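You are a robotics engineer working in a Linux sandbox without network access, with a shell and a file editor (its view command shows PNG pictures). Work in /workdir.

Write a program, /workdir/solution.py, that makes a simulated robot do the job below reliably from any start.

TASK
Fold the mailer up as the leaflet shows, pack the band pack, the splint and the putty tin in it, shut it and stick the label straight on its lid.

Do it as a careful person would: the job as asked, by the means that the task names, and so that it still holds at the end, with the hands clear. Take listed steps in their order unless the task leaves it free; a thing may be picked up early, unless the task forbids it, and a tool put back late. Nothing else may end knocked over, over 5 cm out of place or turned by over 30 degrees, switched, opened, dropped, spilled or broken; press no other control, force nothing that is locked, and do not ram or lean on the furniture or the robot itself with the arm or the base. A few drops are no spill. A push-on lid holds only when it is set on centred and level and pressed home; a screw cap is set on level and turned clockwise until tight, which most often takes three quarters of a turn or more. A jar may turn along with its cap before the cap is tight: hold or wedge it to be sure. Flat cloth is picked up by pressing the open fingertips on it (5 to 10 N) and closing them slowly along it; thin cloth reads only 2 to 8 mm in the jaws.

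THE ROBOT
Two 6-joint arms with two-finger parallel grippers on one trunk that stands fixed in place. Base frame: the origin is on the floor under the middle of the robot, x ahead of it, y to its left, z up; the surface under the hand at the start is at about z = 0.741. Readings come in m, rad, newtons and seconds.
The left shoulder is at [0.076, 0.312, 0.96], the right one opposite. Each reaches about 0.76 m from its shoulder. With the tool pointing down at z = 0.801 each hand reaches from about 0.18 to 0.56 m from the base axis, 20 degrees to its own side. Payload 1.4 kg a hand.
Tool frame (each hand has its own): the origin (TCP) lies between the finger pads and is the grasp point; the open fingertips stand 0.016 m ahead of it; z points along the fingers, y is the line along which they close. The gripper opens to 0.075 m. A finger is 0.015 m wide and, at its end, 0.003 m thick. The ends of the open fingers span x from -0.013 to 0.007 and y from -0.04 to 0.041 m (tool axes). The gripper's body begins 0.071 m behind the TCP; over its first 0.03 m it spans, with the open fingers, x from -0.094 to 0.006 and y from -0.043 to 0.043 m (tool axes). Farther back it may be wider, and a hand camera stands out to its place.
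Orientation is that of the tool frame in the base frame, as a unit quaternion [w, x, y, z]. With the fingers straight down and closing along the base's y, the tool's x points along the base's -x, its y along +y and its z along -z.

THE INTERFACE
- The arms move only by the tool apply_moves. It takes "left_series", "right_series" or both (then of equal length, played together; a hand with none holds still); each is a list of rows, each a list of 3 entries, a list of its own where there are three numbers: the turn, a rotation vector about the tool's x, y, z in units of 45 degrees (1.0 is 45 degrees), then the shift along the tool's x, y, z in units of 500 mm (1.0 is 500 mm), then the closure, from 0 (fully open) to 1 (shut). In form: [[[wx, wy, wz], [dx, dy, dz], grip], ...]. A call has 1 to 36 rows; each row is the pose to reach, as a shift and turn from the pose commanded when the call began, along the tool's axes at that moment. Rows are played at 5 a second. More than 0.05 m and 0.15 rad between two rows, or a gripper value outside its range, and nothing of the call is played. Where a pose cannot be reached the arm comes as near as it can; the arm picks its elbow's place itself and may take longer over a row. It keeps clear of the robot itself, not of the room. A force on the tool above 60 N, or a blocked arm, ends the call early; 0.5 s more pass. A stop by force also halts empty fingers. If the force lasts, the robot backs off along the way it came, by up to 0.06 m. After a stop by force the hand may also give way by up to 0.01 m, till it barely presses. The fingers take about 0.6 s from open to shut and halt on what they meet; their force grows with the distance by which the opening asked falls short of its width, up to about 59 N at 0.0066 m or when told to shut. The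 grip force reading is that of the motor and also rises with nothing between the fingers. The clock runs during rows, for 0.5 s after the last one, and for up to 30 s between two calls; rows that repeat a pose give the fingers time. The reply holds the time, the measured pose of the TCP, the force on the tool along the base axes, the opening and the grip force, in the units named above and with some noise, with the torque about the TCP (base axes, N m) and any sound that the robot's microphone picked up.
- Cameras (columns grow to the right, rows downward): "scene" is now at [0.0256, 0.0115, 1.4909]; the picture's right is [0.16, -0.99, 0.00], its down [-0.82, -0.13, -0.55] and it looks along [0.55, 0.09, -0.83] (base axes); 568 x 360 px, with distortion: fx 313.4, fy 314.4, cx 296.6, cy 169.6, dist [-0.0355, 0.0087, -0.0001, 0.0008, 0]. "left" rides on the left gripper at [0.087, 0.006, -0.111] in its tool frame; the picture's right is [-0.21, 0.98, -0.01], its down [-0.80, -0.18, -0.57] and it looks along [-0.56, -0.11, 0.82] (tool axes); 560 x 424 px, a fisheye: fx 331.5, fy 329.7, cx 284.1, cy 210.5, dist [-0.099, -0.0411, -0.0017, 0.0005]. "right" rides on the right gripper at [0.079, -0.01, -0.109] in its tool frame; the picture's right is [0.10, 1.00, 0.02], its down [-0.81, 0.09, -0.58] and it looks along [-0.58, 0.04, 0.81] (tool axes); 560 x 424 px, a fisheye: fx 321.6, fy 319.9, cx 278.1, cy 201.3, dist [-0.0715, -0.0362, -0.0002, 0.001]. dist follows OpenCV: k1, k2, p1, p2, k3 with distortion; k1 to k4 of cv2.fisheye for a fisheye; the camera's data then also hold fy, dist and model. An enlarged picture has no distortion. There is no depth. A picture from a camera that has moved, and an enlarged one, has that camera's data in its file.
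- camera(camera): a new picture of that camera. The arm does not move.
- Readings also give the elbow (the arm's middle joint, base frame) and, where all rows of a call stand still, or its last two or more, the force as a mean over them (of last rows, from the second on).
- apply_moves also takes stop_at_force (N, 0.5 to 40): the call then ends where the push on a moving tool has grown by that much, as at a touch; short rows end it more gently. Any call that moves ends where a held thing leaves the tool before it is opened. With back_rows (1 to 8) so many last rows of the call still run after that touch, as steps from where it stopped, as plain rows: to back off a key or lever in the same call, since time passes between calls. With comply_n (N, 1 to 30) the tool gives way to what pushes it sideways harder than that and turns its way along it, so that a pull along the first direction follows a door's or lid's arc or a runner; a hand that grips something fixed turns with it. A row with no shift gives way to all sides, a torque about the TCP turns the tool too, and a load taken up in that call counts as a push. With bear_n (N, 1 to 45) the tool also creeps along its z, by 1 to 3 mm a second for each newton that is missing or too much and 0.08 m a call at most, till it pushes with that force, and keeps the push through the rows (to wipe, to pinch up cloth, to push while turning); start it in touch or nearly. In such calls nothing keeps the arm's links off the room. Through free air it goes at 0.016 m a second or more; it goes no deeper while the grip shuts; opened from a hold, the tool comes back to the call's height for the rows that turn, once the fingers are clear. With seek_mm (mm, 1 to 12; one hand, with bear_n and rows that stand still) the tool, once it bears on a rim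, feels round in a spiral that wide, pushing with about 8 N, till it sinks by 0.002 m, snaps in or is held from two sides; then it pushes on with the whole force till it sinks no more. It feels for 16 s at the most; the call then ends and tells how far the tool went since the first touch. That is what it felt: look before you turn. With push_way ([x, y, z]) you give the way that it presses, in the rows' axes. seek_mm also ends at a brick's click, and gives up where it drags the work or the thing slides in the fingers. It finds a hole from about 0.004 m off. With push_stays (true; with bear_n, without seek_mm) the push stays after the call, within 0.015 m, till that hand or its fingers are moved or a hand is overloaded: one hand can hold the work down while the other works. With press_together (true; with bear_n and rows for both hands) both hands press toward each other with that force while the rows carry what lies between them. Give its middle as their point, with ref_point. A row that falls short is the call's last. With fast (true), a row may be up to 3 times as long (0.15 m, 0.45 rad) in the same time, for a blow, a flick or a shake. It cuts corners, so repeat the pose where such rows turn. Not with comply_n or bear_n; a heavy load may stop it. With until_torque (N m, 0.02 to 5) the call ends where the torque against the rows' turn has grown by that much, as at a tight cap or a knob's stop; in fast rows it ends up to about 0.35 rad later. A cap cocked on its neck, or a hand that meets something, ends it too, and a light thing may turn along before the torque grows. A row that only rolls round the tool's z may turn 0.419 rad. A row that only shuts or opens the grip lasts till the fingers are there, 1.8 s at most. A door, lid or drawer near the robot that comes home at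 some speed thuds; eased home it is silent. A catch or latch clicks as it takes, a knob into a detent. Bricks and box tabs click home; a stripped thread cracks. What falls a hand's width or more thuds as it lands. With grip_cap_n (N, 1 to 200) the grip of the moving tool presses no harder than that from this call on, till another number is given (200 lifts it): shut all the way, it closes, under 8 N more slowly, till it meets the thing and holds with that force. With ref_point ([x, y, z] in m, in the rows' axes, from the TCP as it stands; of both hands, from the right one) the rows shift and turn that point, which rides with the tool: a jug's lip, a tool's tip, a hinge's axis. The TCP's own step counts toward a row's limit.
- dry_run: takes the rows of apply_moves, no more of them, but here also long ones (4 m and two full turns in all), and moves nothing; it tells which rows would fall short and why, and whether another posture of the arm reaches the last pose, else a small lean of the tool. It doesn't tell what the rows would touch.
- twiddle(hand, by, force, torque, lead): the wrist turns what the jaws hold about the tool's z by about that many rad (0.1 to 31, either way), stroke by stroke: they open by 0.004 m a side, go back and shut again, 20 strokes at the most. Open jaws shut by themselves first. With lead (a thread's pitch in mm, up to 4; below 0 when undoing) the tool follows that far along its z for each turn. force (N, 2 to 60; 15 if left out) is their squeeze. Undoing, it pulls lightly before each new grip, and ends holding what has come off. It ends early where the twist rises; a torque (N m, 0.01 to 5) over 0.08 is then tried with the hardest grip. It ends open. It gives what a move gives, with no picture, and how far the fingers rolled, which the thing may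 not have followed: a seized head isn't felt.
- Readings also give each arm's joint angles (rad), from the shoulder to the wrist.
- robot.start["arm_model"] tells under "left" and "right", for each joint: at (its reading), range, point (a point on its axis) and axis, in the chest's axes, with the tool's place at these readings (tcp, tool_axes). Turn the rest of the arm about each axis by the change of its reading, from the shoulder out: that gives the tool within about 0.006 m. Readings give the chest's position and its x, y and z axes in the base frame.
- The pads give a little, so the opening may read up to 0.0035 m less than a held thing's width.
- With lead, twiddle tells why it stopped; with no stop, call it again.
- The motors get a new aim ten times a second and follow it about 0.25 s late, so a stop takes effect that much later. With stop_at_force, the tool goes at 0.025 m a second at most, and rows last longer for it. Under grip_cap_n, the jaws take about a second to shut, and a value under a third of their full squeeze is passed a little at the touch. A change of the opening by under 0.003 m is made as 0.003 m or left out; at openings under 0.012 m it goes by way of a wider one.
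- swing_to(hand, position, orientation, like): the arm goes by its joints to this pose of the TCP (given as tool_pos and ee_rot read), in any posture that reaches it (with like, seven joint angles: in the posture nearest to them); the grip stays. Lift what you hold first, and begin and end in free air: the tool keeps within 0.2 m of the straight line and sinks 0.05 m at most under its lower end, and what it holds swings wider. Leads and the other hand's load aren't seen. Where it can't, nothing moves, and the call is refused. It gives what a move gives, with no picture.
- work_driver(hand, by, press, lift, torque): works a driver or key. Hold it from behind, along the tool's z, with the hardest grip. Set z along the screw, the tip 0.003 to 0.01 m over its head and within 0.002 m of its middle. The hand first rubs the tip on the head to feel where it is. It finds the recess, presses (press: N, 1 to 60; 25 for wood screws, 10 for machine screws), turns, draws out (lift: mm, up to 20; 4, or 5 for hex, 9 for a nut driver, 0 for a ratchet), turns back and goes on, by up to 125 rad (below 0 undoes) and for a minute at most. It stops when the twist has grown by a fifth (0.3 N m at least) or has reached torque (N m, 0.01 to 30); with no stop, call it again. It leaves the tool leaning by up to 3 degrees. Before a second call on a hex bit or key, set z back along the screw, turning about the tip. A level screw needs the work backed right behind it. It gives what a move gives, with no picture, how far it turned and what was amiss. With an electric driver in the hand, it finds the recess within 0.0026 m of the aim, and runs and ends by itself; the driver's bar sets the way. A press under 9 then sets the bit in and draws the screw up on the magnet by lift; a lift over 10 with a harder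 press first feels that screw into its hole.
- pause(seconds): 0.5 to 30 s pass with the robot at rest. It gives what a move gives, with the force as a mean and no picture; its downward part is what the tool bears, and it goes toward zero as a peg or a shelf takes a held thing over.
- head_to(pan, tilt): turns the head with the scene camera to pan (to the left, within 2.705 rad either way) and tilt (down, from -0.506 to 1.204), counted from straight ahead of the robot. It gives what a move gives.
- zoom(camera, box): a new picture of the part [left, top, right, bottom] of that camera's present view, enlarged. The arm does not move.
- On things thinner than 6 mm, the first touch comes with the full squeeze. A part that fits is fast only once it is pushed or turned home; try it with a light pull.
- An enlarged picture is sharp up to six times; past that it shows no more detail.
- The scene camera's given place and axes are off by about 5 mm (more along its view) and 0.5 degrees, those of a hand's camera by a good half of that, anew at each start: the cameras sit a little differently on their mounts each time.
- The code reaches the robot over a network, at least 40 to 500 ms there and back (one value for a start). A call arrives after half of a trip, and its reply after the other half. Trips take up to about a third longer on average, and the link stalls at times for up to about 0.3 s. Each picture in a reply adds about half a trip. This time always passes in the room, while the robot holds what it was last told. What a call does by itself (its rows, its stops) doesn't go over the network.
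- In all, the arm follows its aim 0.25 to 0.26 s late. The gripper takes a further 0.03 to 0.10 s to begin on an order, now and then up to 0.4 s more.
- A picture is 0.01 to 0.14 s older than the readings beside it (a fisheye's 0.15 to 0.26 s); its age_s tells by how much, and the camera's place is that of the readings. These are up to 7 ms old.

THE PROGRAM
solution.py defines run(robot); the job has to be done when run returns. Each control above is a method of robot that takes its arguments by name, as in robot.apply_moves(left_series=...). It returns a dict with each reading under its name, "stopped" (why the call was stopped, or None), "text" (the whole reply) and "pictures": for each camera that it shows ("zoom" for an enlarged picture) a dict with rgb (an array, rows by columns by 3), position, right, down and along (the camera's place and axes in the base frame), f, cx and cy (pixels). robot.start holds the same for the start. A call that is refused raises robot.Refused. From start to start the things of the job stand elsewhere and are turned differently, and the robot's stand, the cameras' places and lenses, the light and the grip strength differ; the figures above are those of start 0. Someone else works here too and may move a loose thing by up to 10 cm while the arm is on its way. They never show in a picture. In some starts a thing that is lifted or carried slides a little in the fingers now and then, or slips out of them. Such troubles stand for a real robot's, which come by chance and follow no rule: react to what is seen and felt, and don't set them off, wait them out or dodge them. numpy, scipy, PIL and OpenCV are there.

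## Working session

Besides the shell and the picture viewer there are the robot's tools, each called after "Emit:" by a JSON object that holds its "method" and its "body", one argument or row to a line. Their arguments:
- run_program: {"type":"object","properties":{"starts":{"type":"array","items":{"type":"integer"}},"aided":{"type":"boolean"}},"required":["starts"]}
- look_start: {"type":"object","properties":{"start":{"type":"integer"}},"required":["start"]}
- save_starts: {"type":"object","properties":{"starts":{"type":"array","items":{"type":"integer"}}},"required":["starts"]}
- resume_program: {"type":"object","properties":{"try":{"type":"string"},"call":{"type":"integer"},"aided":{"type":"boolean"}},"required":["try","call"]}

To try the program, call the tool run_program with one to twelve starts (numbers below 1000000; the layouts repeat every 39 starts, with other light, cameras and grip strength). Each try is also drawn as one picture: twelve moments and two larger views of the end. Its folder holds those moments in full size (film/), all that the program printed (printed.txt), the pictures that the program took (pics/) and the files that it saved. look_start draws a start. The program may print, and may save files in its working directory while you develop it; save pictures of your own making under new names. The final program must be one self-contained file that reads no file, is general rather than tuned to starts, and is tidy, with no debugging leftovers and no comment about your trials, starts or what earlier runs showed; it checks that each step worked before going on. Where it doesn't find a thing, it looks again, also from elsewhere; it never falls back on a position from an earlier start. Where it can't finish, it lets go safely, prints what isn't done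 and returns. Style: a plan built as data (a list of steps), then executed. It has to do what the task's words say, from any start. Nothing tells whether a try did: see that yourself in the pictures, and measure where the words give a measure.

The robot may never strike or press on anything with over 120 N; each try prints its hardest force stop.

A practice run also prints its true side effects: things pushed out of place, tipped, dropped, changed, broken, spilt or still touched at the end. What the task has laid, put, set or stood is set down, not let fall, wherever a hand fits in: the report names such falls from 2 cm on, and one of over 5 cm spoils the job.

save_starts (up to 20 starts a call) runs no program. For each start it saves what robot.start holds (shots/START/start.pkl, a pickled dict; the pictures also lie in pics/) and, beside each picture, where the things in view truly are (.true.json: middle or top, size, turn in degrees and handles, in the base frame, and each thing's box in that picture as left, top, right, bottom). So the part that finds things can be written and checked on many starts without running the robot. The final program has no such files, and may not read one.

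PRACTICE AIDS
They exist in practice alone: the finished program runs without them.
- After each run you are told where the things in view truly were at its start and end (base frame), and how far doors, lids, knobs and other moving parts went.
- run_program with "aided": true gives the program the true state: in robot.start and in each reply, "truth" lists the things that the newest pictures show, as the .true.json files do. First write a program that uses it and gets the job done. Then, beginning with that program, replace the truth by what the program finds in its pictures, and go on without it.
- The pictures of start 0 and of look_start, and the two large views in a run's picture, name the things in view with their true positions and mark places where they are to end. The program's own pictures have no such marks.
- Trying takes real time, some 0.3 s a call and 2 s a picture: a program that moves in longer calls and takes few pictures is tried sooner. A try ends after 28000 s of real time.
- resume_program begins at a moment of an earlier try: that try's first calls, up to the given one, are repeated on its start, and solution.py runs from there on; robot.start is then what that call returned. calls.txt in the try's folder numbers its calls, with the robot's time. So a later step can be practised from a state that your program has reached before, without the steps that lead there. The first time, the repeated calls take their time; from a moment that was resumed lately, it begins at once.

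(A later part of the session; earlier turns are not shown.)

```bash
cd /workdir; d=$(ls -d runs/173_* | head -1); grep -v -E "MOVED (band|splint|putty)" $d/log.txt | cut -c1-170 | head -70
```

```text
  SEEN [1367s] [403 -5 755] -91 err[-7 -6] -0.7 c[97] 0s | tuck=46 Lw=51 Rw=49
   [1383s] 1/2 lag[0 -0 -3]: r tip[21 68 226] z[-3 2 -8] F[2 -3 -2] o58  
   [1385s] 2/2 lag[-1 2 3]: r tip[21 29 198] z[-4 -0 -8] F[-4 5 3] o58  lid=10 tuck=62
   [1388s] 1/5 lag[1 2 2]: r tip[19 22 188] z[-4 -0 -8] F[-1 1 2] o58  lid=12 tuck=72
   [1389s] 2/5 lag[-1 3 3]: r tip[21 21 178] z[-4 -0 -8] F[-3 5 5] o58  lid=13 tuck=84
   [1391s] 3/5 lag[-2 11 6]: r tip[22 24 172] z[-3 -0 -8] F[1 -3 3] o58  lid=13 tuck=91
   [1392s] 4/5 lag[-2 18 6]: r tip[22 31 168] z[-4 -1 -8] F[0 -3 3] o56  lid=10 tuck=100
   [1394s] 5/5 lag[-1 18 6]: r tip[21 33 160] z[-4 -1 -8] F[-1 -1 3] o48  lid=10 tuck=114
   [1402s] 1/3 lag[-1 13 4]: r tip[21 38 165] z[-4 -0 -8] F[-2 2 4] o50  lid=7 tuck=114
   [1403s] 2/3 lag[1 8 4]: r tip[19 33 173] z[-4 -0 -8] F[-2 1 3] o58  lid=9 tuck=99
   [1405s] 3/3 lag[0 -0 2]: r tip[20 24 179] z[-4 -0 -8] F[-2 2 2] o58  lid=12 tuck=87
   [1408s] 1/2 lag[-1 1 3]: r tip[21 58 204] z[-5 -0 -7] F[2 -6 -3] o58  tuck=68
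   [1410s] 2/2 lag[-0 0 1]: r tip[20 60 238] z[-6 -0 -6] F[0 4 2] o58  tuck=68
  SEEN [1421s] [405 -5 755] -90 err[-7 -6] -0.4 c[97] 1s | lid=4 tuck=67 Lw=51 Rw=49
STEP [1421s #654] fold the left wing (0) cpu 3
  SEEN [1467s] [405 -9 755] -92 err[-7 -7] -0.5 c[96] 1s | tuck=67 Lw=85 Rw=49
STEP [1467s #670] fold the right wing (0) cpu 6
  SEEN [1511s] [406 -6 755] -91 err[-7 -6] -0.6 c[97] 1s | tuck=67 Lw=85 Rw=85
STEP [1511s #686] shut the lid (0) cpu 8
   MOVED mailer [1529s] [21 0 0] -6 
   LID 11: tip[-21 27 158] box[-6 28 -5] lid 24 tuck 98
   LID 72: tip[-23 -37 73] box[-5 28 -5] lid 77 tuck 83
   MOVED mailer [1534s] [4 0 0] 1 
   LID 90: tip[-17 -58 62] box[-3 30 -5] lid 87 tuck 46
   MOVED mailer [1549s] [-9 2 0] 2 
   LID 60: tip[-22 -48 179] box[-5 21 -5] lid 55 tuck 54
  SEEN [1553s] [420 -7 755] -92 err[-7 -6] -0.7 c[96] 1s | lid=58
STEP [1553s #696] shut the lid (1) cpu 19
   MOVED mailer [1567s] [41 -5 0] -2 
   LID 37: tip[-21 -6 126] box[-2 48 -5] lid 55 tuck 64
   LID 72: tip[-21 -34 77] box[-2 49 -5] lid 72 tuck 67
   MOVED mailer [1578s] [15 -1 0] -1 
   LID 90: tip[-28 -80 31] box[-2 65 -5] lid 60 tuck 68
   MOVED mailer [1588s] [4 -1 0] 1 
   LID 60: tip[-22 -47 177] box[-1 69 -5] lid 50 tuck 67
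  SEEN [1593s] [482 -14 755] -93 err[-7 -6] -0.4 c[95] 1s | lid=52
STEP [1593s #708] shut the lid (2) cpu 24
   MOVED mailer [1604s] [40 -7 0] -3 
   LID 35: tip[-20 -2 128] box[-2 47 -5] lid 55 tuck 67
   LID 72: tip[-21 -35 74] box[-4 45 -5] lid 75 tuck 67
   MOVED mailer [1613s] [16 -2 0] -1 
   LID 90: tip[-27 -81 26] box[-2 64 -5] lid 61 tuck 68
   MOVED mailer [1624s] [5 0 0] 1 
   LID 60: tip[-20 -48 178] box[-2 69 -5] lid 51 tuck 67
  SEEN [1628s] [544 -23 755] -94 err[-7 -7] -0.4 c[95] 1s | lid=53
STEP [1628s #718] shut the lid (3) cpu 28
   MOVED mailer [1640s] [37 -9 0] -8 
   LID 35: tip[-27 -6 126] box[-1 44 -5] lid 55 tuck 67
   MOVED mailer [1647s] [-6 -2 0] 2 
   LID 72: tip[-21 -36 75] box[1 39 -5] lid 76 tuck 67
   MOVED mailer [1648s] [4 -2 0] 0 
   MOVED mailer [1652s] [14 -4 0] -3 
   LID 90: tip[-40 -94 17] box[6 58 -5] lid 55 tuck 68
   MOVED mailer [1663s] [5 -1 0] 0 
   LID 60: tip[-20 -47 184] box[6 63 -5] lid 48 tuck 66
  SEEN [1668s] [598 -42 755] -104 err[-8 -8] -0.8 c[95] 1s | lid=49
STEP [1668s #730] shut the lid (4) cpu 33
   not at [598 -42 755] -104 left hand has no reach at stop 4 of its stroke 
why: reach 0 of 30
PRINT Could not shut the lid: the left hand has no reach at stop 4 of its stroke @shut_lid>plan>plan_stroke.
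  SEEN [1668s] [598 -41 755] -104 err[-8 -7] -0.5 c[95] 0s | lid=49
END [1668s #731] real 467 cpu 37
PRINT [Step(what='shut the lid', action=<function shut_lid at 0x7f8114170720>, measure=<function crease.<locals>.<lambda> at 0x7f8114172480>, goal=61, kept=61, stand=Stan
```

```bash
cd /workdir && for r in runs/16[69]_*; do echo -n "${r##*start}:"; grep "   LID" $r/log.txt | head -3 | sed -E 's/ +LID [0-9]+://; s/tip\[-?[0-9]+ /t[/; s/box\[-?[0-9]+ (-?[0-9]+) -?[0-9]+\]/b\1/; s/lid //; s/ tuck /\//' | tr '\n' ';'; echo; done; python3 - <<'E'
import re
L=open('/workdir/runs/173_start358/calls.txt').read().split('\n')
print([l for l in L if re.search(r' 15(1[5-9]|[2-4]\d)\.',l)])
E
ls runs/173_start358/film
```

```text
313: t[26 158] b2 12/112; t[-35 78] b5 72/112; t[-60 56] b5 91/89;
316: t[28 165] b2 13/115; t[-34 76] b6 73/121; t[-57 56] b5 91/89;
327: t[28 162] b-1 11/113; t[-36 78] b-1 71/120; t[-57 56] b-1 91/89;
328: t[28 160] b-3 12/118; t[-36 79] b3 72/112; t[-56 57] b4 91/89;
329: t[28 160] b0 11/119; t[-35 77] b3 72/118; t[-56 56] b4 91/89;
331:
334: t[26 161] b9 13/120; t[-34 77] b13 73/120; t[-58 57] b13 91/89;
336: t[28 166] b1 13/112; t[-35 79] b11 72/110; t[-56 56] b11 91/89;
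338: t[28 165] b1 13/114; t[-35 76] b4 72/120; t[-56 56] b6 91/89;
340:
341: t[26 163] b-0 7/114; t[-34 76] b4 72/121; t[-57 57] b2 91/89;
342: t[27 160] b-4 10/116; t[-35 76] b-2 73/119; t[-58 57] b-1 91/89;
323: t[26 159] b6 10/116; t[-34 78] b8 72/122; t[-59 57] b6 91/89;
331: t[27 165] b2 13/112; t[-33 81] b14 72/110; t[-59 57] b7 91/89;
340: t[25 167] b-5 15/108; t[-33 81] b-10 68/131; t[-57 57] b-10 91/89;
344: t[27 166] b2 13/115; t[-35 78] b2 71/125; t[-57 58] b3 91/89;
345: t[29 160] b5 10/118; t[-33 77] b12 72/118; t[-55 56] b11 91/89;
346: t[28 165] b1 14/114; t[-36 78] b10 73/110; t[-58 56] b10 91/89;
349: t[25 162] b-3 12/112; t[-32 78] b0 71/123; t[-58 57] b-1 91/89;
351: t[29 163] b-3 11/112; t[-35 82] b13 71/103; t[-64 56] b5 91/88;
356: t[30 165] b-0 14/116; t[-37 76] b-0 73/120; t[-55 57] b1 91/89;
358: t[24 156] b41 35/74; t[-37 73] b42 77/64; t[-77 37] b58 81/57;
369:
374: t[22 164] b1 17/107; t[-34 79] b1 71/123; t[-56 56] b1 91/89;
['687 1525.7 s apply_moves', '688 1528.8 s apply_moves', '689 1529.7 s apply_moves', '690 1533.6 s apply_moves', '691 1534.4 s apply_moves', '692 1538.3 s apply_moves', '693 1545.0 s pause', '694 1549.4 s apply_moves']
00_1361s.png
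01_1361s.png
02_1367s.png
03_1367s.png
04_1440s.png
05_1440s.png
06_1526s.png
07_1526s.png
08_1608s.png
09_1608s.png
10_1672s.png
11_1672s.png
```

```bash
cd /workdir && sh p.sh <<'E'
import glob
S.WHY[0]=0
for run in sorted(glob.glob('/workdir/runs/16[69]_*')):
    try: b=rsnap(run.split('/')[-1],'shut the lid',0)
    except Exception as e: continue
    try:
        st=b.plan('left',lid_lowering('left',b.angles))
        T=inverse(b.mailer)@b.pinning([(x,73) for x in (-10,10,30)],st,press=10,height=0)
        P=apply(T,FINGER_EDGES)*1e3
        print(run[-3:],apply(T,TIP)*1e3,T[:3,2]*9,T[:3,0]*9,'%.0f'%P[:,1].min(),end=' | ')
    except Trouble as e: print(run[-3:],e.args)
E
grep -n "CARD\b" src/blank.py | head -3; sed -n 1,50p src/blank.py | grep -n -i -E '"back"|"lid"|"floor"'
```

```text
313 [10 73 2] [-7 0 -5] [-0 -9 0] 65 | 316 ('the right hand has no room at stop 0 of its stroke',)
327 [10 73 2] [-7 -2 -5] [2 -9 0] 65 | 328 [10 73 2] [-7 0 -5] [-0 -9 0] 65 | 329 [10 73 2] [-7 -2 -5] [2 -9 0] 65 | 334 [30 73 2] [-6 0 -6] [-0 -9 0] 65 | 336 [10 73 2] [-6 -2 -6] [2 -9 0] 65 | 338 [30 73 2] [-6 0 -6] [-0 -9 0] 65 | 341 [10 73 2] [-7 -2 -5] [2 -9 0] 65 | 342 [10 73 2] [-7 -2 -5] [2 -9 0] 65 | 323 [30 73 2] [-6 0 -6] [-0 -9 0] 65 | 331 [30 73 3] [-6 -2 -6] [1 -9 2] 65 | 340 ('the right hand has no room at stop 0 of its stroke',)
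344 ('the right hand has no room at stop 0 of its stroke',)
345 [10 73 2] [-7 0 -5] [-0 -9 0] 65 | 346 [10 73 2] [-7 -2 -5] [2 -9 0] 65 | 349 [10 73 2] [-7 0 -5] [-0 -9 0] 65 | 351 [30 73 3] [-6 -2 -6] [1 -9 2] 65 | 356 [30 73 2] [-6 0 -6] [-0 -9 0] 65 | 358 [30 73 3] [-6 -2 -6] [1 -9 2] 65 | 374 ('the right hand has no room at stop 0 of its stroke',)
5:CARD = 3 * MM
17:        "floor": (None, (0, 0), (1, 0), _both_sides([(103.2, -61.5), (103.2, 61.5)])),
18:        "front": ("floor", (0, -61.5), (-1, 0),
20:        "back": ("floor", (0, 61.5), (1, 0), _both_sides([(100, 61.5), (100, 124.5)])),
21:        "lid": ("back", (0, 124.5), (1, 0), _both_sides([(92.2, 124.5), (92.2, 244)])),
22:        "tuck": ("lid", (0, 244), (1, 0),
27:        "back ear": ("back", 100, ear),
28:        "outer": ("floor", 103.2, [(103.2, -61.5), (166.4, -62.3), (166.4, 62.3), (103.2, 61.5)]),
31:        "wing": ("lid", 92.2, [(92.2, 126.5), (99, 127), (110, 131.5), (128, 148), (145.7, 176.5),
44:LID_PANELS = ("lid", "tuck", "left wing", "right wing")
```

```bash
cd /workdir && sh p.sh <<'E'
import glob
S.WHY[0]=0
old=S.plan_stroke;C=[]
def ps(*a):
    o=old(*a);C.append(o[1]);return o
S.plan_stroke=ps
for run in sorted(glob.glob('/workdir/runs/16[69]_*')):
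    try: b=rsnap(run.split('/')[-1],'shut the lid',0)
    except Exception as e: continue
    try:
        st=b.plan('left',lid_lowering('left',b.angles))
        T=inverse(b.mailer)@b.holding_pose('right',either([touch((x,74,0),EZ,near(2,(-1,-.5,-1),60)) for x in (0,25,50)]),[st],8)
        P=apply(T,FINGER_EDGES)*1e3
        print(run[-3:],apply(T,TIP)[:1]*1e3,T[:3,2]*9,T[:3,0]*9,'%.0f c%.0f'%(P[:,1].min(),C[-1]),end=' | ')
    except Trouble as e: print(run[-3:],e.args,apply(inverse(b.mailer),b.things['feeder']).mean(0)*1e3)
E
```

```text
313 [25] [-6 0 -6] [-0 -9 0] 66 c4 | 316 ('the right hand has no room at stop 0 of its stroke',) [135 225 54]
327 [0] [-7 -2 -5] [2 -9 0] 66 c2 | 328 [25] [-6 0 -6] [-0 -9 0] 66 c4 | 329 [-0] [-7 -2 -5] [2 -9 0] 66 c2 | 334 [25] [-6 0 -6] [-0 -9 0] 66 c4 | 336 [0] [-7 -2 -5] [2 -9 0] 66 c1 | 338 [25] [-6 0 -6] [-0 -9 0] 66 c4 | 341 [-0] [-7 -2 -5] [2 -9 0] 66 c1 | 342 [0] [-7 -2 -5] [2 -9 0] 66 c1 | 323 [25] [-7 0 -5] [-0 -9 0] 66 c4 | 331 [50] [-6 -2 -6] [1 -9 2] 66 c4 | 340 [50] [-5 0 -7] [-0 -9 0] 66 c7 | 344 [25] [-6 -2 -6] [5 -7 -3] 64 c8 | 345 [25] [-6 0 -6] [-0 -9 0] 66 c4 | 346 [25] [-7 -2 -5] [2 -9 0] 66 c3 | 349 [25] [-7 0 -5] [-0 -9 0] 66 c4 | 351 [25] [-7 -2 -5] [2 -9 0] 66 c3 | 356 [25] [-6 0 -6] [-0 -9 0] 66 c4 | 358 [25] [-7 -2 -5] [2 -9 0] 66 c3 | 374 ('the right hand has no room at stop 0 of its stroke',) [124 187 54]
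```

```bash
cd /workdir && python3 - <<'E'
import sys; sys.path.insert(0,'tools')
from ed import *
sub('shut.py','''def shut_lid(bench, attempt):
''','''def shut_lid(bench, attempt):
    """Where there is room, the right hand stands on the table behind the box, so that this cannot slide away."""
''','''    bench.play(bench.begin(stroke)[:4])
''','''    with contextlib.suppress(Trouble):
        bench.hold([(x, 74) for x in (10, 30, 50)], stroke, press=8, height=0)
    bench.play(bench.begin(stroke)[:4])
''')
E
cat exp/go.py; sh r.sh 169_start358 609 go
```

```text
def go(b):
    b.attempts.clear();left=execute(b,PLAN);b.recover();log('LEFT',[s.what for s in left][:1])
```

Emit:
{"method": "resume_program", "body": {
  "try": "169_start358",
  "call": 609,
  "aided": true
}}

```text
start 358: the program ran to its end; ended at 1563 s after 85 calls; force stops 0; side effects: none; picture: runs/174_start358/film.png
truly, at the start (base frame, m): mailer middle [0.344, 0.067, 0.75], turned -96.0 degrees; band pack middle [0.333, -0.313, 0.758], turned -95.0 degrees; mailer inside top [0.348, 0.067, 0.751], turned -96.0 degrees; splint middle [0.498, 0.356, 0.758], turned 85.0 degrees; putty tin middle [0.566, 0.27, 0.758], turned -132.0 degrees; label middle [0.451, -0.279, 0.823], turned -86.0 degrees; mailer right inner wall middle [0.324, -0.136, 0.75], turned to 0.0 degrees (shut 90.0, open 0.0); mailer right wall top middle [0.327, -0.102, 0.75], turned to 0.0 degrees (shut 90.0, open 0.0); mailer right outer wall middle [0.331, -0.067, 0.75], turned to 0.0 degrees (shut 90.0, open 0.0); mailer right front ear middle [0.24, -0.05, 0.75], turned to -0.0 degrees (shut 90.0, open 0.0); mailer right back ear middle [0.423, -0.069, 0.75], turned to 0.0 degrees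 (shut 90.0, open 0.0); label feeder middle [0.488, -0.277, 0.786], turned -86.0 degrees; mailer front wall middle [0.252, 0.077, 0.75], turned to 0.0 degrees (shut 90.0, open 0.0); mailer right lid wing middle [0.517, -0.067, 0.75], turned to 0.0 degrees (shut 90.0, open 0.0); mailer back wall middle [0.437, 0.058, 0.75], turned to -0.0 degrees (shut 90.0, open 0.0); mailer left inner wall middle [0.365, 0.27, 0.75], turned to 0.0 degrees (shut 90.0, open 0.0)
truly, at the end (base frame, m): mailer middle [0.387, 0.014, 0.75], turned -88.0 degrees; band pack middle [0.372, 0.071, 0.761], turned -180.0 degrees; mailer inside top [0.391, 0.014, 0.751], turned -88.0 degrees; splint middle [0.384, -0.039, 0.761], turned 174.0 degrees; putty tin middle [0.389, 0.014, 0.761], turned -127.0 degrees; label middle [0.451, -0.279, 0.823], turned -86.0 degrees; label feeder middle [0.488, -0.277, 0.786], turned -86.0 degrees; mailer left lid wing middle [0.385, 0.107, 0.841], turned to 87.8 degrees (shut 90.0, open 0.0); mailer left wall top middle [0.383, 0.114, 0.814], turned to 77.7 degrees (shut 90.0, open 0.0); mailer right lid wing middle [0.392, -0.079, 0.841], turned to 87.8 degrees (shut 90.0, open 0.0); mailer right wall top middle [0.39, -0.086, 0.813], turned to 81.0 degrees (shut 90.0, open 0.0); mailer left outer wall middle [0.383, 0.117, 0.782], turned to 89.7 degrees (shut 90.0, open 0.0); mailer left inner wall middle [0.383, 0.11, 0.783], turned to 101.5 degrees (shut 90.0, open 0.0); mailer right outer wall middle [0.39, -0.089, 0.782], turned to 89.6 degrees (shut 90.0, open 0.0); mailer right inner wall middle [0.39, -0.082, 0.783], turned to 98.2 degrees (shut 90.0, open 0.0)
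truly, parts that move: mailer right inner wall turns from 90 (shut) to 0 (open) degrees: 0 at the start, 0 to 98.2 on the way, 98.2 at the end; mailer right wall top turns from 90 (shut) to 0 (open) degrees: 0 at the start, 0 to 81 on the way, 81 at the end; mailer right outer wall turns from 90 (shut) to 0 (open) degrees: 0 at the start, 0 to 89.6 on the way, 89.6 at the end; mailer right front ear turns from 90 (shut) to 0 (open) degrees: -0 at the start, -0 to -0 on the way, -0 at the end; mailer right back ear turns from 90 (shut) to 0 (open) degrees: 0 at the start, 0 to 0 on the way, 0 at the end; mailer front wall turns from 90 (shut) to 0 (open) degrees: 0 at the start, 0 to 89.5 on the way, 89.3 at the end; mailer right lid wing turns from 90 (shut) to 0 (open) degrees: 0 at the start, 0 to 145.5 on the way, 87.8 at the end; mailer back wall turns from 90 (shut) to 0 (open) degrees: -0 at the start, -0 to 91.2 on the way, 90.7 at the end
```

```bash
cd /workdir; d=$(ls -d runs/174_* | head -1); grep -v -E "MOVED (band|splint|putty)" $d/log.txt | cut -c1-170 | head -40
```

```text
STEP [1367s #617] fold the tuck flap (0) cpu 1
  SEEN [1413s] [404 -5 755] -90 err[-7 -6] -0.3 c[97] 1s | lid=3 tuck=67 Lw=51 Rw=49
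STEP [1413s #633] fold the left wing (0) cpu 3
  SEEN [1457s] [405 -8 755] -91 err[-7 -6] -0.4 c[97] 1s | tuck=66 Lw=84 Rw=49
STEP [1457s #649] fold the right wing (0) cpu 6
  SEEN [1502s] [409 -5 755] -90 err[-7 -6] -0.1 c[96] 1s | tuck=67 Lw=84 Rw=85
STEP [1502s #665] shut the lid (0) cpu 8
   LID 11: tip[-21 23 161] box[-6 10 -5] lid 18 tuck 110
   >> [1534s] stopped in row 16 (left hand): the held thing left the tool; the commanded pose is now the measured one  
   LID 72: tip[-21 -35 76] box[-7 11 -5] lid 73 tuck 117
   >> [1541s]  left hand out of reach, approached as far as the arm can: row 7 (row 7: the arm would meet the other arm; short by 0.0 m and 0.087 rad) 
PRINT Could not shut the lid: a hand was stopped in its stroke @.
   MOVED mailer [1545s] [-33 13 0] 2 trying>recover
  SEEN [1557s] [380 8 755] 92 err[-7 -6] 179.5 c[68 95] 3s | lid=88 Rw=70(!88)
STEP [1557s #688] fold the right wing (1) cpu 25
   not at [380 8 755] 92 right hand has no reach at stop 0 of its stroke 
why: reach 0 of 180
PRINT Could not fold the right wing: the right hand has no reach at stop 0 of its stroke @fold_wing>plan>plan_stroke.
  SEEN [1557s] [380 8 755] 92 err[-7 -6] 179.6 c[96] 0s | lid=89 Rw=70(!88)
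STEP [1557s #689] fold the right wing (2) cpu 25
   not at [380 8 755] 92 right hand has no reach at stop 0 of its stroke 
why: reach 0 of 180
PRINT Could not fold the right wing: the right hand has no reach at stop 0 of its stroke @fold_wing>plan>plan_stroke.
  SEEN [1557s] [380 8 755] 92 err[-7 -6] 179.6 c[97] 0s | lid=89 Rw=70(!88)
STEP [1557s #690] fold the right wing (3) cpu 26
   not at [380 8 755] 92 right hand has no reach at stop 0 of its stroke 
why: reach 0 of 180
PRINT Could not fold the right wing: the right hand has no reach at stop 0 of its stroke @fold_wing>plan>plan_stroke.
  SEEN [1557s] [380 8 755] 92 err[-7 -6] 179.6 c[96] 0s | lid=88 Rw=70(!88)
STEP [1557s #691] fold the right wing (4) cpu 26
   not at [380 8 755] 92 right hand has no reach at stop 0 of its stroke 
why: reach 0 of 180
PRINT Could not fold the right wing: the right hand has no reach at stop 0 of its stroke @fold_wing>plan>plan_stroke.
  SEEN [1557s] [380 8 755] 92 err[-7 -6] 179.5 c[96] 0s | lid=89 Rw=70(!88)
END [1557s #692] real 447 cpu 26
LEFT ['fold the right wing']
```

```bash
cd /workdir && grep -n LOWERED src/*.py | cut -c1-110; awk '/^def find_mailer/,/^def [a-eg-z]/' src/look.py | head -60; awk '/def track/,/^def /' src/*.py | head -50
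```

```text
src/look.py:82:            if angles["lid"] > LOWERED and "right side" in bench.achieved:
src/sight.py:96:LOWERED = 36  # the angle from which the lid hides its flaps
src/sight.py:253:    angles, beside_label = np.arange(LOWERED, 93, 0.25), [(x, 244, 0) for x in (*range(-84, -
src/slide.py:142:        goal = best_place(bench, stand, action, 1.2 + 0.1 * round_) if stand.ahead and bench.
src/work.py:79:        known = {name: self.angles[name] for name in PANELS if flat(name) or name in LID_PANELS
def find_mailer(bench):
    """Measures the mailer's place and creases."""
    eyes, height = bench.eyes, bench.mailer[2, 3]
    middle, half = ((0, 0.025, 0.09), (0.25, 0.18)) if "right side" in bench.achieved else (HUB, (0.33, 0.26))
    guesses = [bench.seen] + [bench.angles] * (bench.angles != bench.seen)

    def find():
        mailer = bench.mailer
        for turns in ((-30, -15, 0, 15, 30), range(0, 360, 15)):
            fit = MailerFit(eyes.close_up(apply(mailer, middle), *half), height, bench.locked_creases(), bench.seen["lid"] > 80)
            mailer, angles, cover = fit.track(mailer, guesses, turns)
            if angles["lid"] > LOWERED and "right side" in bench.achieved:
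                angles["lid"] = lid_angle(fit.view, mailer)
                angles["tuck"] = 100 if angles["lid"] > 60 else 72
            if cover > 0.86:
                return mailer, angles
            whole = MailerFit(eyes.overview(), height)
            mailer = whole.unpack(whole.locate(whole.state(mailer, bench.seen), [0]))[0]
        return (mailer, angles) if cover > 0.75 else None

    mailer, bench.seen = eyes.search("mailer", find)
    bench.shift(mailer)
    bench.angles = dict(bench.seen)


def item_near(bench, name, spot):
    def track(self, mailer, guesses, turns):
        """From where the mailer was and what its creases may be to what they are; and how well that covers the card."""
        self.expected = self.state(mailer, guesses[-1])
        x, doubtful = max((self.refine(self.locate(self.state(mailer, angles), turns)) for angles in guesses),
                          key=lambda fit: self.score(fit[0]))
        doubtful += [name for name in PANELS if np.ptp([angles.get(name, 0) for angles in guesses]) > 3]
        for _ in range(3):
            y, doubtful = x, set(doubtful) - set(self.locked)
            if {"back", "lid"} & doubtful:
                y = self.scan(y if self.locked.get("left outer") else self.scan(y, ["back"], 1.5), ["lid"], 2)
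            for name in BENDS:
                hand = name.split()[0]
                if name.endswith("outer") and set(side_panels(hand)[:3]) & doubtful:
                    y = self.scan(y, [name, f"{hand} rolled"], 7.5)
                elif name in doubtful and name not in ("back", "lid"):
                    y = self.scan(y, [name], 2.5)
            if y is x:
                break
            y, doubtful = self.refine(y)
            if self.score(y) < self.score(x) + 0.5:
                break
            x = y
        if x[BEND_INDEX["tuck"]] > EDGE_ON and "tuck" in self.refine(x)[1]:
            x[BEND_INDEX["tuck"]] = EDGE_ON
        mask = self.silhouette(self.places(x)) > 0
        mask[mask] = self.view.on_plane(2 * np.argwhere(mask)[:, ::-1], self.height)[:, 0] > IN_SIGHT
        card = cv2.resize(self.card.astype(np.uint8), mask.shape[::-1]) > 0
        return *self.unpack(x), np.sum(mask & card) / np.sum(mask | card)


def lid_angle(view, mailer):
```

```bash
cd /workdir && python3 - <<'E'
import sys; sys.path.insert(0,'tools')
from ed import *
sub('look.py','''    eyes, height = bench.eyes, bench.mailer[2, 3]
    middle, half = ((0, 0.025, 0.09), (0.25, 0.18)) if "right side" in bench.achieved else (HUB, (0.33, 0.26))
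''','''    eyes, height, boxed = bench.eyes, bench.mailer[2, 3], "right side" in bench.achieved
    middle, half = ((0, 0.025, 0.09), (0.25, 0.18)) if boxed else (HUB, (0.33, 0.26))
''','range(0, 360, 15)):\n            fit = MailerFit','range(-60, 61 if boxed else 300, 15)):\n            fit = MailerFit',
'''            if angles["lid"] > LOWERED and "right side" in bench.achieved:
                angles["lid"] = lid_angle(fit.view, mailer)
                angles["tuck"] = 100 if angles["lid"] > 60 else 72
''','''            if boxed and angles["lid"] > LOWERED:
                lid = lid_angle(fit.view, mailer)
                angles = {**bench.angles, "lid": lid, "tuck": 100 if lid > 60 else 72}
''')
E
sh b.sh; sh p.sh <<'E'
b=rsnap('174_start358','shut the lid',0)
st=b.plan('left',lid_lowering('left',b.angles))
T=b.pinning([(x,74) for x in (10,30,50)],st,press=8,height=0);Mi=inverse(b.mailer)
print(apply(Mi@T,TIP)*1e3,(Mi@T)[:3,2]*9,(Mi@T)[:3,0]*9)
P=pushing('right',T,-8*EZ)
for s,A,B in list(zip(st.stops,st.poses,b.pushed(st)))[3:]:
    r=b.room('left',other=(P,1.));(ca,ra),(cb,rb)=whole_arm('left',B,s.closure),whole_arm('right',P,1.)
    D=np.linalg.norm(ca[:,None]-cb,axis=2)-ra[:,None]-rb;i,j=np.unravel_index(D.argmin(),D.shape)
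    print('%.0f'%s.angles['lid'],r.from_other_arm(np.array([A,B]),s.closure)*1e3,i,j,(Mi@A)[:3,2]*9,(Mi@A)[:3,0]*9,end=' | ')
E
grep -n "15[34][0-9]\." runs/174_start358/calls.txt | head; ls runs/174_start358/film
```

```text
[10 74 2] [-6 -2 -6] [2 -9 0]
13 [78 75] 18 3 [4 -1 -8] [-8 -0 -4] | 11 [74 70] 18 2 [4 -1 -8] [-8 -0 -4] | 17 [61 59] 18 3 [2 -0 -9] [-9 -0 -2] | 31 [55 55] 1 5 [1 2 -9] [-9 0 -1] | 44 [25 24] 1 5 [0 4 -8] [-9 0 0] | 58 [27 28] 1 7 [-0 6 -7] [-9 0 0] | 72 [47 51] 1 7 [-0 7 -5] [-9 0 0] | 73 [22 23] 1 7 [0 4 -8] [-9 0 0] | 76 [15 16] 1 5 [-0 1 -9] [-9 0 0] | 83 [16 20] 1 5 [-0 1 -9] [-9 0 0] | 90 [19 24] 1 5 [-0 1 -9] [-9 0 0] | 90 [19 35] 1 5 [-0 1 -9] [-9 0 0] | 90 [19 19] 1 5 [-0 1 -9] [-9 0 0] | 60 [42 42] 1 6 [-0 1 -9] [-9 0 0] | 670:670 1533.8 s apply_moves
671:671 1534.7 s swing_to
672:672 1535.6 s swing_to
673:673 1536.8 s apply_moves
674:674 1537.7 s apply_moves
675:675 1538.5 s apply_moves
676:676 1540.6 s apply_moves
677:677 1542.0 s apply_moves
678:678 1543.1 s apply_moves
679:679 1544.8 s apply_moves
00_1361s.png
01_1361s.png
02_1367s.png
03_1367s.png
04_1440s.png
05_1440s.png
06_1520s.png
07_1520s.png
08_1560s.png
09_1560s.png
10_1563s.png
11_1563s.png
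```

```bash
cd /workdir && python3 - <<'E'
import sys; sys.path.insert(0,'tools')
from ed import *
s=open('src/work.py').read()
if 'berth' not in s:
  sub('work.py','''    def holding_pose(self, hand, stop, strokes, press):
        """The best of a stop's poses for a hand that has to leave room for these strokes."""
''','''    def holding_pose(self, hand, stop, strokes, press, berth=0.0):
        """The best of a stop's poses for a hand that has to leave room for these strokes, and a berth besides."""
''','''        swept = [raised_points({**self.angles, **passed.angles}''','''        room.other = room.other[0], room.other[1] + berth
        swept = [raised_points({**self.angles, **passed.angles}''',
'def pinning(self, spots, *strokes, press=16, height=3):','def pinning(self, spots, *strokes, press=16, height=3, berth=0.0):',
'for spot in spots]), strokes, press)','for spot in spots]), strokes, press, berth)',
'def hold(self, spots, *strokes, press=16, height=3):','def hold(self, spots, *strokes, press=16, **where):',
'press=press, height=height)','press=press, **where)')
E
sh b.sh; sh p.sh <<'E'
import glob
S.WHY[0]=0
for run in sorted(glob.glob('/workdir/runs/16[69]_*')):
    try: b=rsnap(run.split('/')[-1],'shut the lid',0)
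    except Exception as e: continue
    try:
        st=b.plan('left',lid_lowering('left',b.angles))
        T=b.pinning([(x,73) for x in (15,35,55)],st,press=8,height=0,berth=.02)
        g=min(b.room('left',other=(X,1.)).from_other_arm(np.array([*st.poses,*b.pushed(st)]),.3).min() for X in (T,pushing('right',T,-8*EZ)));T=inverse(b.mailer)@T
        print(run[-3:],apply(T,TIP)[:1]*1e3,T[:3,2]*9,'%.0f'%(g*1e3),end=' | ')
    except Trouble as e: print(run[-3:],'X',end=' | ')
E
grep -h "would meet" runs/1[5-7]*/log.txt | cut -c1-230 | tail -5
```

```text
313 [15] [-7 0 -5] 38 | 316 X | 327 [15] [-7 -2 -5] 47 | 328 [15] [-7 0 -5] 44 | 329 [15] [-7 -2 -5] 48 | 334 [35] [-6 0 -6] 44 | 336 [15] [-6 -2 -6] 39 | 338 [55] [-5 0 -7] 40 | 341 [15] [-7 -2 -5] 59 | 342 [15] [-6 -2 -6] 33 | 323 [15] [-7 0 -5] 43 | 331 [35] [-6 -2 -6] 48 | 340 X | 344 X | 345 [15] [-7 0 -5] 43 | 346 [15] [-7 -2 -5] 52 | 349 [15] [-7 0 -5] 45 | 351 [15] [-7 -2 -5] 93 | 356 [35] [-6 0 -6] 43 | 358 [35] [-6 -2 -6] 51 | 374 X |    >> [1493s]  left hand out of reach, approached as far as the arm can: row 4 (row 4: the arm would meet the robot's body; short by 0.012 m and 0.0 rad) 
   >> [1496s]  left hand out of reach, approached as far as the arm can: row 2 (row 2: the arm would meet the robot's body; short by 0.003 m and 0.0 rad) trying>recover>release>grip
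   >> [565s]  left hand out of reach, approached as far as the arm can: row 1 (row 1: the arm would meet the robot's body; short by 0.004 m and 0.0 rad) drag>home_in
   >> [593s]  left hand out of reach, approached as far as the arm can: row 2 (row 2: the arm would meet the robot's body; short by 0.012 m and 0.087 rad) 
   >> [1541s]  left hand out of reach, approached as far as the arm can: row 7 (row 7: the arm would meet the other arm; short by 0.0 m and 0.087 rad) 
```

```bash
cd /workdir && python3 - <<'E'
import sys; sys.path.insert(0,'tools')
from ed import *
sub('shut.py','for x in (10, 30, 50)], stroke, press=8, height=0)','for x in (15, 35, 55)], stroke, press=8, height=0, berth=0.02)')
E
sh b.sh; sh p.sh <<'E'
S.WHY[0]=0
b=rsnap('169_start369','lock the right',0)
print('raise',b.rehearse(partial(raise_side,hand='right'),b.mailer))
try: print(pstr(best_place(b,BY_THE_SIDE['right'],partial(raise_side,hand='right'),1.2)))
except Trouble as e: print(e)
for ro in (25,30,33,36,39,42,45):
    r=[]
    for ri in (15,26,37,50,70,105):
        b.angles.update(side_angles('right',ro,ri));r.append(int(b.rehearse(partial(lock_side,hand='right'),b.mailer)))
    print(ro,r)
E
for r in runs/16[69]_*; do awk '/^STEP/{p=($0~/raise the (left|right) side/); h=($0~/left/)?"L":"R"; if(l)printf "%s ",l; l=""} p&&/SEEN/{l=""; for(i=1;i<=NF;i++){if($i~"^"h"[oi]=")l=l substr($i,4) "/"}}' $r/log.txt; done
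```

```text
raise True
[391 160 750] -98
25 [0, 0, 0, 0, 0, 0]
30 [0, 0, 0, 0, 0, 0]
33 [0, 0, 0, 0, 0, 0]
36 [0, 0, 0, 0, 0, 0]
39 [0, 0, 0, 0, 0, 0]
42 [0, 0, 0, 0, 0, 0]
45 [0, 0, 0, 0, 0, 0]
50/31/ 53/30/ 52/35/ 51/37(!33)/ 51/31/ 54/30/ 51/38/ 53/32/ 51/34/ 54/30/ 55/30/ 51/34(!28)/ 55/30/ 54/16(!7)/ 52/35/ 51/38(!31)/ 51/38(!33)/ 51/38(!32)/ 51/38(!34)/ 52/36(!30)/ 54/30/ 53/31/ 54/31/ 52/36(!27)/ 52/38/ 53/29/ 54/31/ 52/35/ 52/37(!32)/ 52/30/ 50/35/ 52/39(!33)/ 51/34(!30)/ 54/32/ 52/36(!32)/ 53/30/ 53/30/ 52/38(!31)/ 52/29/ 53/30(!34)/ 51/31(!26)/ 51/29/ 51/31/ 41/37/ 51/37/ 54/29/ 
```

```bash
cd /workdir && sh p.sh <<'E'
S.WHY[0]=0
b=rsnap('169_start369','lock the right',0)
print('feeder',apply(inverse(b.mailer),b.things['feeder']).min(0)*1e3,apply(inverse(b.mailer),b.things['feeder']).max(0)*1e3)
for ro,ri in ((52,32),(47,35),(43,37),(38,48)):
    b.angles.update(side_angles('right',ro,ri))
    try: print(ro,ri,pstr(best_place(b,TRAY,partial(lock_side,hand='right'),1.2)))
    except Trouble as e: print(ro,ri,'X')
b=rsnap('169_start340','lock the right',0)
for ro in (25,30,33,36,39,42,45,50):
    r=[]
    for ri in (15,26,37,50,70,105):
        b.angles.update(side_angles('right',ro,ri));r.append(int(b.rehearse(partial(lock_side,hand='right'),b.mailer)))
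    print(ro,r)
E
```

```text
feeder [175 -36 19] [357 154 75]
52 32 X
47 35 X
43 37 X
38 48 X
25 [1, 1, 1, 1, 1, 1]
30 [1, 1, 1, 1, 1, 1]
33 [1, 1, 1, 1, 1, 1]
36 [1, 1, 1, 1, 1, 1]
39 [1, 1, 1, 1, 1, 1]
42 [1, 1, 1, 1, 1, 1]
45 [1, 1, 1, 1, 1, 1]
50 [1, 1, 1, 1, 1, 1]
```

```bash
cd /workdir && sh p.sh <<'E'
S.WHY[0]=0
b=rsnap('169_start369','lock the right',0)
for n in ('feeder','leaflet'): print(n,b.things[n].min(0)*1e3,b.things[n].max(0)*1e3)
S.log=lambda *a:print(*[str(x).replace(' hand has','').replace(' of its stroke','').replace('not at','').replace(' 750','').strip() for x in a],end=' | ')
try: print(pstr(best_place(b,TRAY,partial(lock_side,hand='right'),1.2)))
except Trouble as e: print('X')
S.log=lambda *a:print(*a)
for y in (.085,.16,.22):
    b.mailer=level(.4,y,b.mailer[2,3],-90*DEG);S.why(b,'right',side_rolling('right',16,b.angles)[0])
print({k:round(v) for k,v in b.angles.items()})
E
```

```text
feeder [367 -276 769] [557 -96 825]
leaflet [579 204 760] [834 540 1060]
 [410 81] -91 right no room at stop 0  |  [391 85] -86 right no room at stop 0  |  [385 70] -94 right no room at stop 0  |  [416 115] -86 right no room at stop 0  |  [404 100] -98 right no room at stop 0  |  [429 115] -94 right no room at stop 0  |  [397 130] -90 right no room at stop 0  |  [435 100] -82 right no room at stop 0  |  [422 85] -102 right no room at stop 0  |  [410 100] -78 right no room at stop 0  |  [366 70] -90 right no room at stop 0  |  [385 70] -102 right no room at stop 1  |  [372 85] -82 right no room at stop 0  |  [448 115] -90 right no room at stop 0  |  [391 130] -82 right no room at stop 0  |  [372 115] -94 right no room at stop 0  |  [416 160] -90 right no room at stop 0  |  [366 70] -98 right no room at stop 1  |  [404 70] -106 right no room at stop 1  |  [391 145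] -98 right no room at stop 0  |  [372 130] -86 right no room at stop 0  |  [448 115] -98 right no room at stop 0  |  [410 160] -82 right no room at stop 0  |  [416 160] -98 right no room at stop 0  |  [391 85] -74 right no room at stop 0  |  [435 160] -86 right no room at stop 0  |  [429 100] -74 right no room at stop 0  |  [441 160] -94 right no room at stop 0  |  [429 145] -78 right no room at stop 0  |  [391 175] -86 right no room at stop 0  | X
why: reach 10 of 30
  why z [-6 -4 -5] x [3 -8 2] table/trunk 9 other 216 {'feeder': -8}
why: reach 11 of 30
  why z [-5 7 -4] x [-5 -6 -4] table/trunk 19 other 50 {'feeder': -9, 'glue': -9}
why: reach 13 of 30
  why z [-4 7 -3] x [-6 -5 -5] table/trunk 14 other 36 {}
{'back': 87, 'lid': 9, 'front': 86, 'tuck': 1, 'left outer': 90, 'left front ear': 90, 'left back ear': 90, 'left wing': 0, 'right outer': 30, 'right front ear': 80, 'right back ear': 82, 'right wing': 0, 'left top': 80, 'left inner': 99, 'right top': 4, 'right inner': 47, 'floor': 0}
```

```bash
cd /workdir && python3 - <<'E'
import sys; sys.path.insert(0,'tools')
from ed import *
sub('fold.py','''def side_rolling(hand, y, angles):
    """Stops that roll the inner wall over with one finger, while the other bears up the outer wall."""
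''','''def side_rolling(hand, angles, lean):
    """Stops that roll the inner wall over with one finger, while the other bears up the outer wall."""
''','s * (173.1 + radius), y, -off','s * (173.1 + radius), 16, -off','s * (103.2 + high), y, 0','s * (103.2 + high), 16, 0',
'min(50, math.atan2(span[2], -s * span[0]) / DEG), (0,))\n','min(lean, math.atan2(span[2], -s * span[0]) / DEG), (0,))\n        costs += (50 - lean) / 12\n',
'bench.plan(hand, side_rolling(hand, 16, bench.angles) + way_in + way_out)','bench.plan(hand, *(side_rolling(hand, bench.angles, lean) + way_in + way_out for lean in (50, 39, 28)))')
E
sh b.sh; sh p.sh <<'E'
S.WHY[0]=0
b=rsnap('169_start369','lock the right',0)
S.log=lambda *a:print(*[str(x).replace(' hand has','').replace(' of its stroke','').replace('not at','').replace(' 750','').strip() for x in a],end=' | ')
def show(b,hand):
    st=b.plan(hand,*(side_rolling(hand,b.angles,l) for l in (50,39,28)));Mi=inverse(b.mailer)
    print('cost %.0f'%st.cost,*[f"{apply(Mi@T,TIP)*1e3}{(Mi@T)[:3,2]*9}" for T in st.poses])
for a in ((30,50),(52,32)):
  b=rsnap('169_start369','lock the right',0);b.angles.update(side_angles('right',*a))
  try: b.mailer=best_place(b,TRAY,partial(lock_side,hand='right'),1.2);print(pstr(b.mailer));show(b,'right')
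  except Trouble as e: print('X')
show(rsnap('169_start340','lock the right',0),'right')
E
for r in runs/1[4-6]?_start*; do s=${r##*start}; [ $((s%39)) = 18 ] && echo $r && X='MOVED [a-z ]+\[[-0-9 ]+\] -?[0-9]+' W=200 sh s.sh ${r#runs/} "lock the right" "pack" | head -3; done
```

```text
 [410 81] -91 right no room at stop 0  |  [391 85] -86 right no room at stop 0  |  [385 70] -94 right no room at stop 0  |  [422 85] -98 right no room at stop 0  |  [429 100] -86 right no room at stop 0  |  [410 100] -82 right no room at stop 0  |  [397 130] -90 right no room at stop 0  |  [416 130] -94 right no room at stop 0  |  [397 70] -102 right no room at stop 1  |  [397 115] -98 right no room at stop 0  |  [441 100] -94 right no room at stop 0  |  [366 70] -90 right no room at stop 0  |  [391 85] -78 right no room at stop 0  |  [416 145] -86 right no room at stop 0  |  [372 70] -82 right no room at stop 0  |  [429 100] -78 right no room at stop 0  |  [391 130] -82 right no room at stop 0  |  [372 115] -94 right no room at stop 0  |  [372 115] -86 right no room at stop 0  |  [435 145] -90 right no room at stop 0  |  [448 100] -82 right no room at stop 0  | why route: gaps [89 8] robot [89 11] room [14 16] at [270 -450 1000 340 -154 808] 0.11999999999999988 |  [366 70] -98 right no free way  |  [410 85] -74 right no room at stop 0  |  [416 130] -102 right no room at stop 0  |  [416 85] -106 right no room at stop 1  |  [441 100] -102 right no room at stop 0  |  [435 145] -98 right no room at stop 0  |  [435 145] -82 right no room at stop 0  |  [410 145] -78 right no room at stop 0  | [379 115 750] -102
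cost 28 [222 16 54][-2 7 -4] [197 16 60][-3 7 -5] [159 16 79][-3 7 -5] [114 16 79][-3 7 -5] [79 16 62][-1 7 -5] [79 16 51][-1 7 -5] [82 16 39][-0 7 -6] [87 16 29][0 7 -6]
[410 81 750] -91
cost 30 [200 16 75][-4 0 -8] [177 16 79][-4 1 -8] [144 16 87][-3 7 -5] [106 16 80][-2 7 -4] [79 16 62][-1 7 -5] [79 16 51][-1 7 -5] [81 16 40][-0 7 -5] [87 16 29][0 7 -6]
cost 8 [206 16 53][-7 1 -6] [184 16 61][-7 2 -6] [146 16 75][-6 5 -5] [104 16 72][-5 6 -5] [79 16 61][-1 7 -6] [79 16 50][-1 7 -6] [82 16 39][-0 7 -6] [87 16 29][0 7 -6]
runs/143_start213

runs/146_start252
@#412] lock right side (0);PRINT Could not lock right side: there is no place for mailer where hands have room @bring_to>best_place.; F=87 B=87 lid=8 Rfe=80 Rbe=84 Ro=40 Ri=28
#416] lock right side (1);PRINT Could not lock right side: there is no place for mailer where hands have room @bring_to>best_place.; F=87 B=87 lid=8 Rfe=80 Rbe=84 Ro=41 Ri=29
#420] lock right side (2); DRAG 5 to [361 47 754] -102; F=88 B=87 lid=8 Rfe=81 Rbe=84 Ro=41 Ri=29; >> heard: click, click seat_side; step_back>travel>follow; lid=6;
runs/150_start291
@#405] lock right side (0);PRINT Could not lock right side: there is no place for mailer where hands have room @bring_to>best_place.; F=87 B=87 lid=10 Rfe=80 Rbe=84 Ro=40 Ri=32
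#409] lock right side (1);PRINT Could not lock right side: there is no place for mailer where hands have room @bring_to>best_place.; F=87 B=87 lid=9 Rfe=80 Rbe=83 Ro=37 Ri=34
#413] lock right side (2);PRINT Could not lock right side: there is no place for mailer where hands have room @bring_to>best_place.; F=87 B=87 lid=9 Rfe=80 Rbe=84 Ro=38 Ri=33
runs/169_start369
@#385] lock right side (0);PRINT Could not lock right side: there is no place for mailer where hands have room @bring_to>best_place.; F=86 B=87 lid=9 Rfe=77 Rbe=82 Ro=31 Ri=48
#389] lock right side (1);PRINT Could not lock right side: there is no place for mailer where hands have room @bring_to>best_place.; F=86 B=87 lid=8 Rfe=77 Rbe=82 Ro=30 Ri=52
#393] lock right side (2);PRINT Could not lock right side: there is no place for mailer where hands have room @bring_to>best_place.; F=86 B=87 lid=8 Rfe=76 Rbe=82 Ro=29 Ri=51
```

```bash
cd /workdir && grep -n "rehearse\|def have_in_view" -A0 src/*.py | cut -c1-150; awk '/^def have_in_view/,/^def [a-gi-z]/' src/pack.py | head -12; X='MOVED [a-z ]+\[[-0-9 ]+\] -?[0-9]+' W=900 sh s.sh 169_start323 "crease the front" "stand the back" | cut -c1-900; awk '/^STEP.*lift the front/{p=1} /^STEP.*lift the lid/{p=0} p' runs/169_start323/log.txt | grep lag | cut -c1-170
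```

```text
src/pack.py:164:def have_in_view(bench, attempt, name):
--
src/slide.py:81:        if np.isfinite(ranks[k]) and bench.rehearse(action, places[k]):
--
src/slide.py:133:    return next((names for names in choices if bench.rehearse(action, bench.mailer, set(loose) - set(names))), ())
--
src/work.py:53:    def rehearse(self, action, mailer, items=()):
def have_in_view(bench, attempt, name):
    """Makes sure that the standing lid does not hide a thing from the head camera."""
    item, view = bench.items[name], bench.eyes.whole
    card, thing = view.project(apply(bench.mailer, raised_points(bench.angles))), view.project(box_points(item.place, item.size))
    if not is_inside(bench, name) and np.linalg.norm(card[:, None] - thing, axis=2).min() < 3:
        raise Trouble(f"the lid hides the {name}")


def pack(bench, attempt, name):
@#106] crease front wall (0); ; ; F=9 Rbe=37
#123] lift front wall (0); ; F=28 Rbe=37
#139] lift front wall (1); ; F=49 Rbe=37
#152] lift front wall (2); F=49 Rbe=37; F=49 Rbe=37; DRAG 9 to [336 51 748] -87; F=49 Rbe=37; DRAG 5 to [336 51 748] -87; F=49 Rfe=6 Rbe=37; DRAG 5 to [336 51 748] -87; F=49 Lfe=-3 Rfe=7 Rbe=37; DRAG 5 to [336 51 748] -87; F=49 Rfe=10 Rbe=37; DRAG 5 to [336 51 748] -87; F=49 Rfe=9 Rbe=37; DRAG 5 to [336 51 748] -87; F=49 Rfe=5 Rbe=37; DRAG 5 to [336 51 748] -87; F=49 Rfe=3 Rbe=37; DRAG 5 to [336 51 748] -87; F=49 Rfe=11 Rbe=37; >> left hand : row 1 (row 1: arm would meet robot's body; short by 0.004 m and 0.0 rad) drag>home_in; DRAG 5 to [336 51 748] -87; F=49 Rbe=37; >> left hand : row 2 (row 2: arm would meet robot's body; short by 0.012 m and 0.087 rad) ;PRINT Could not lift front wall: a hand was stopped in its stroke @.; F=49 Rbe=37
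#342] lift front wall (3); F=83 Rbe=37
#358] lift lid (0); ; ; ; pinch>let_go; F=83 B=46 Li=10;

   [229s] 10/10 lag[11 24 27]: l tip[-43 -37 21] z[-0 5 -7] F[-1 -5 0] o40 r tip[23 30 -3] z[-3 -2 -8] F[1 1 26] o0  F=53
   [272s] 10/10 lag[8 26 28]: l tip[-40 -36 17] z[-0 5 -7] F[-1 -4 0] o41 r tip[26 28 -3] z[-3 -2 -8] F[1 2 26] o0  F=56
   [636s] 10/10 lag[1 3 -1]: l tip[-33 -11 43] z[1 4 -8] F[1 -6 9] o41 r tip[25 22 -2] z[-3 -4 -7] F[-2 2 25] o0  Rfe=-8 F=139 Lfe=-8
```

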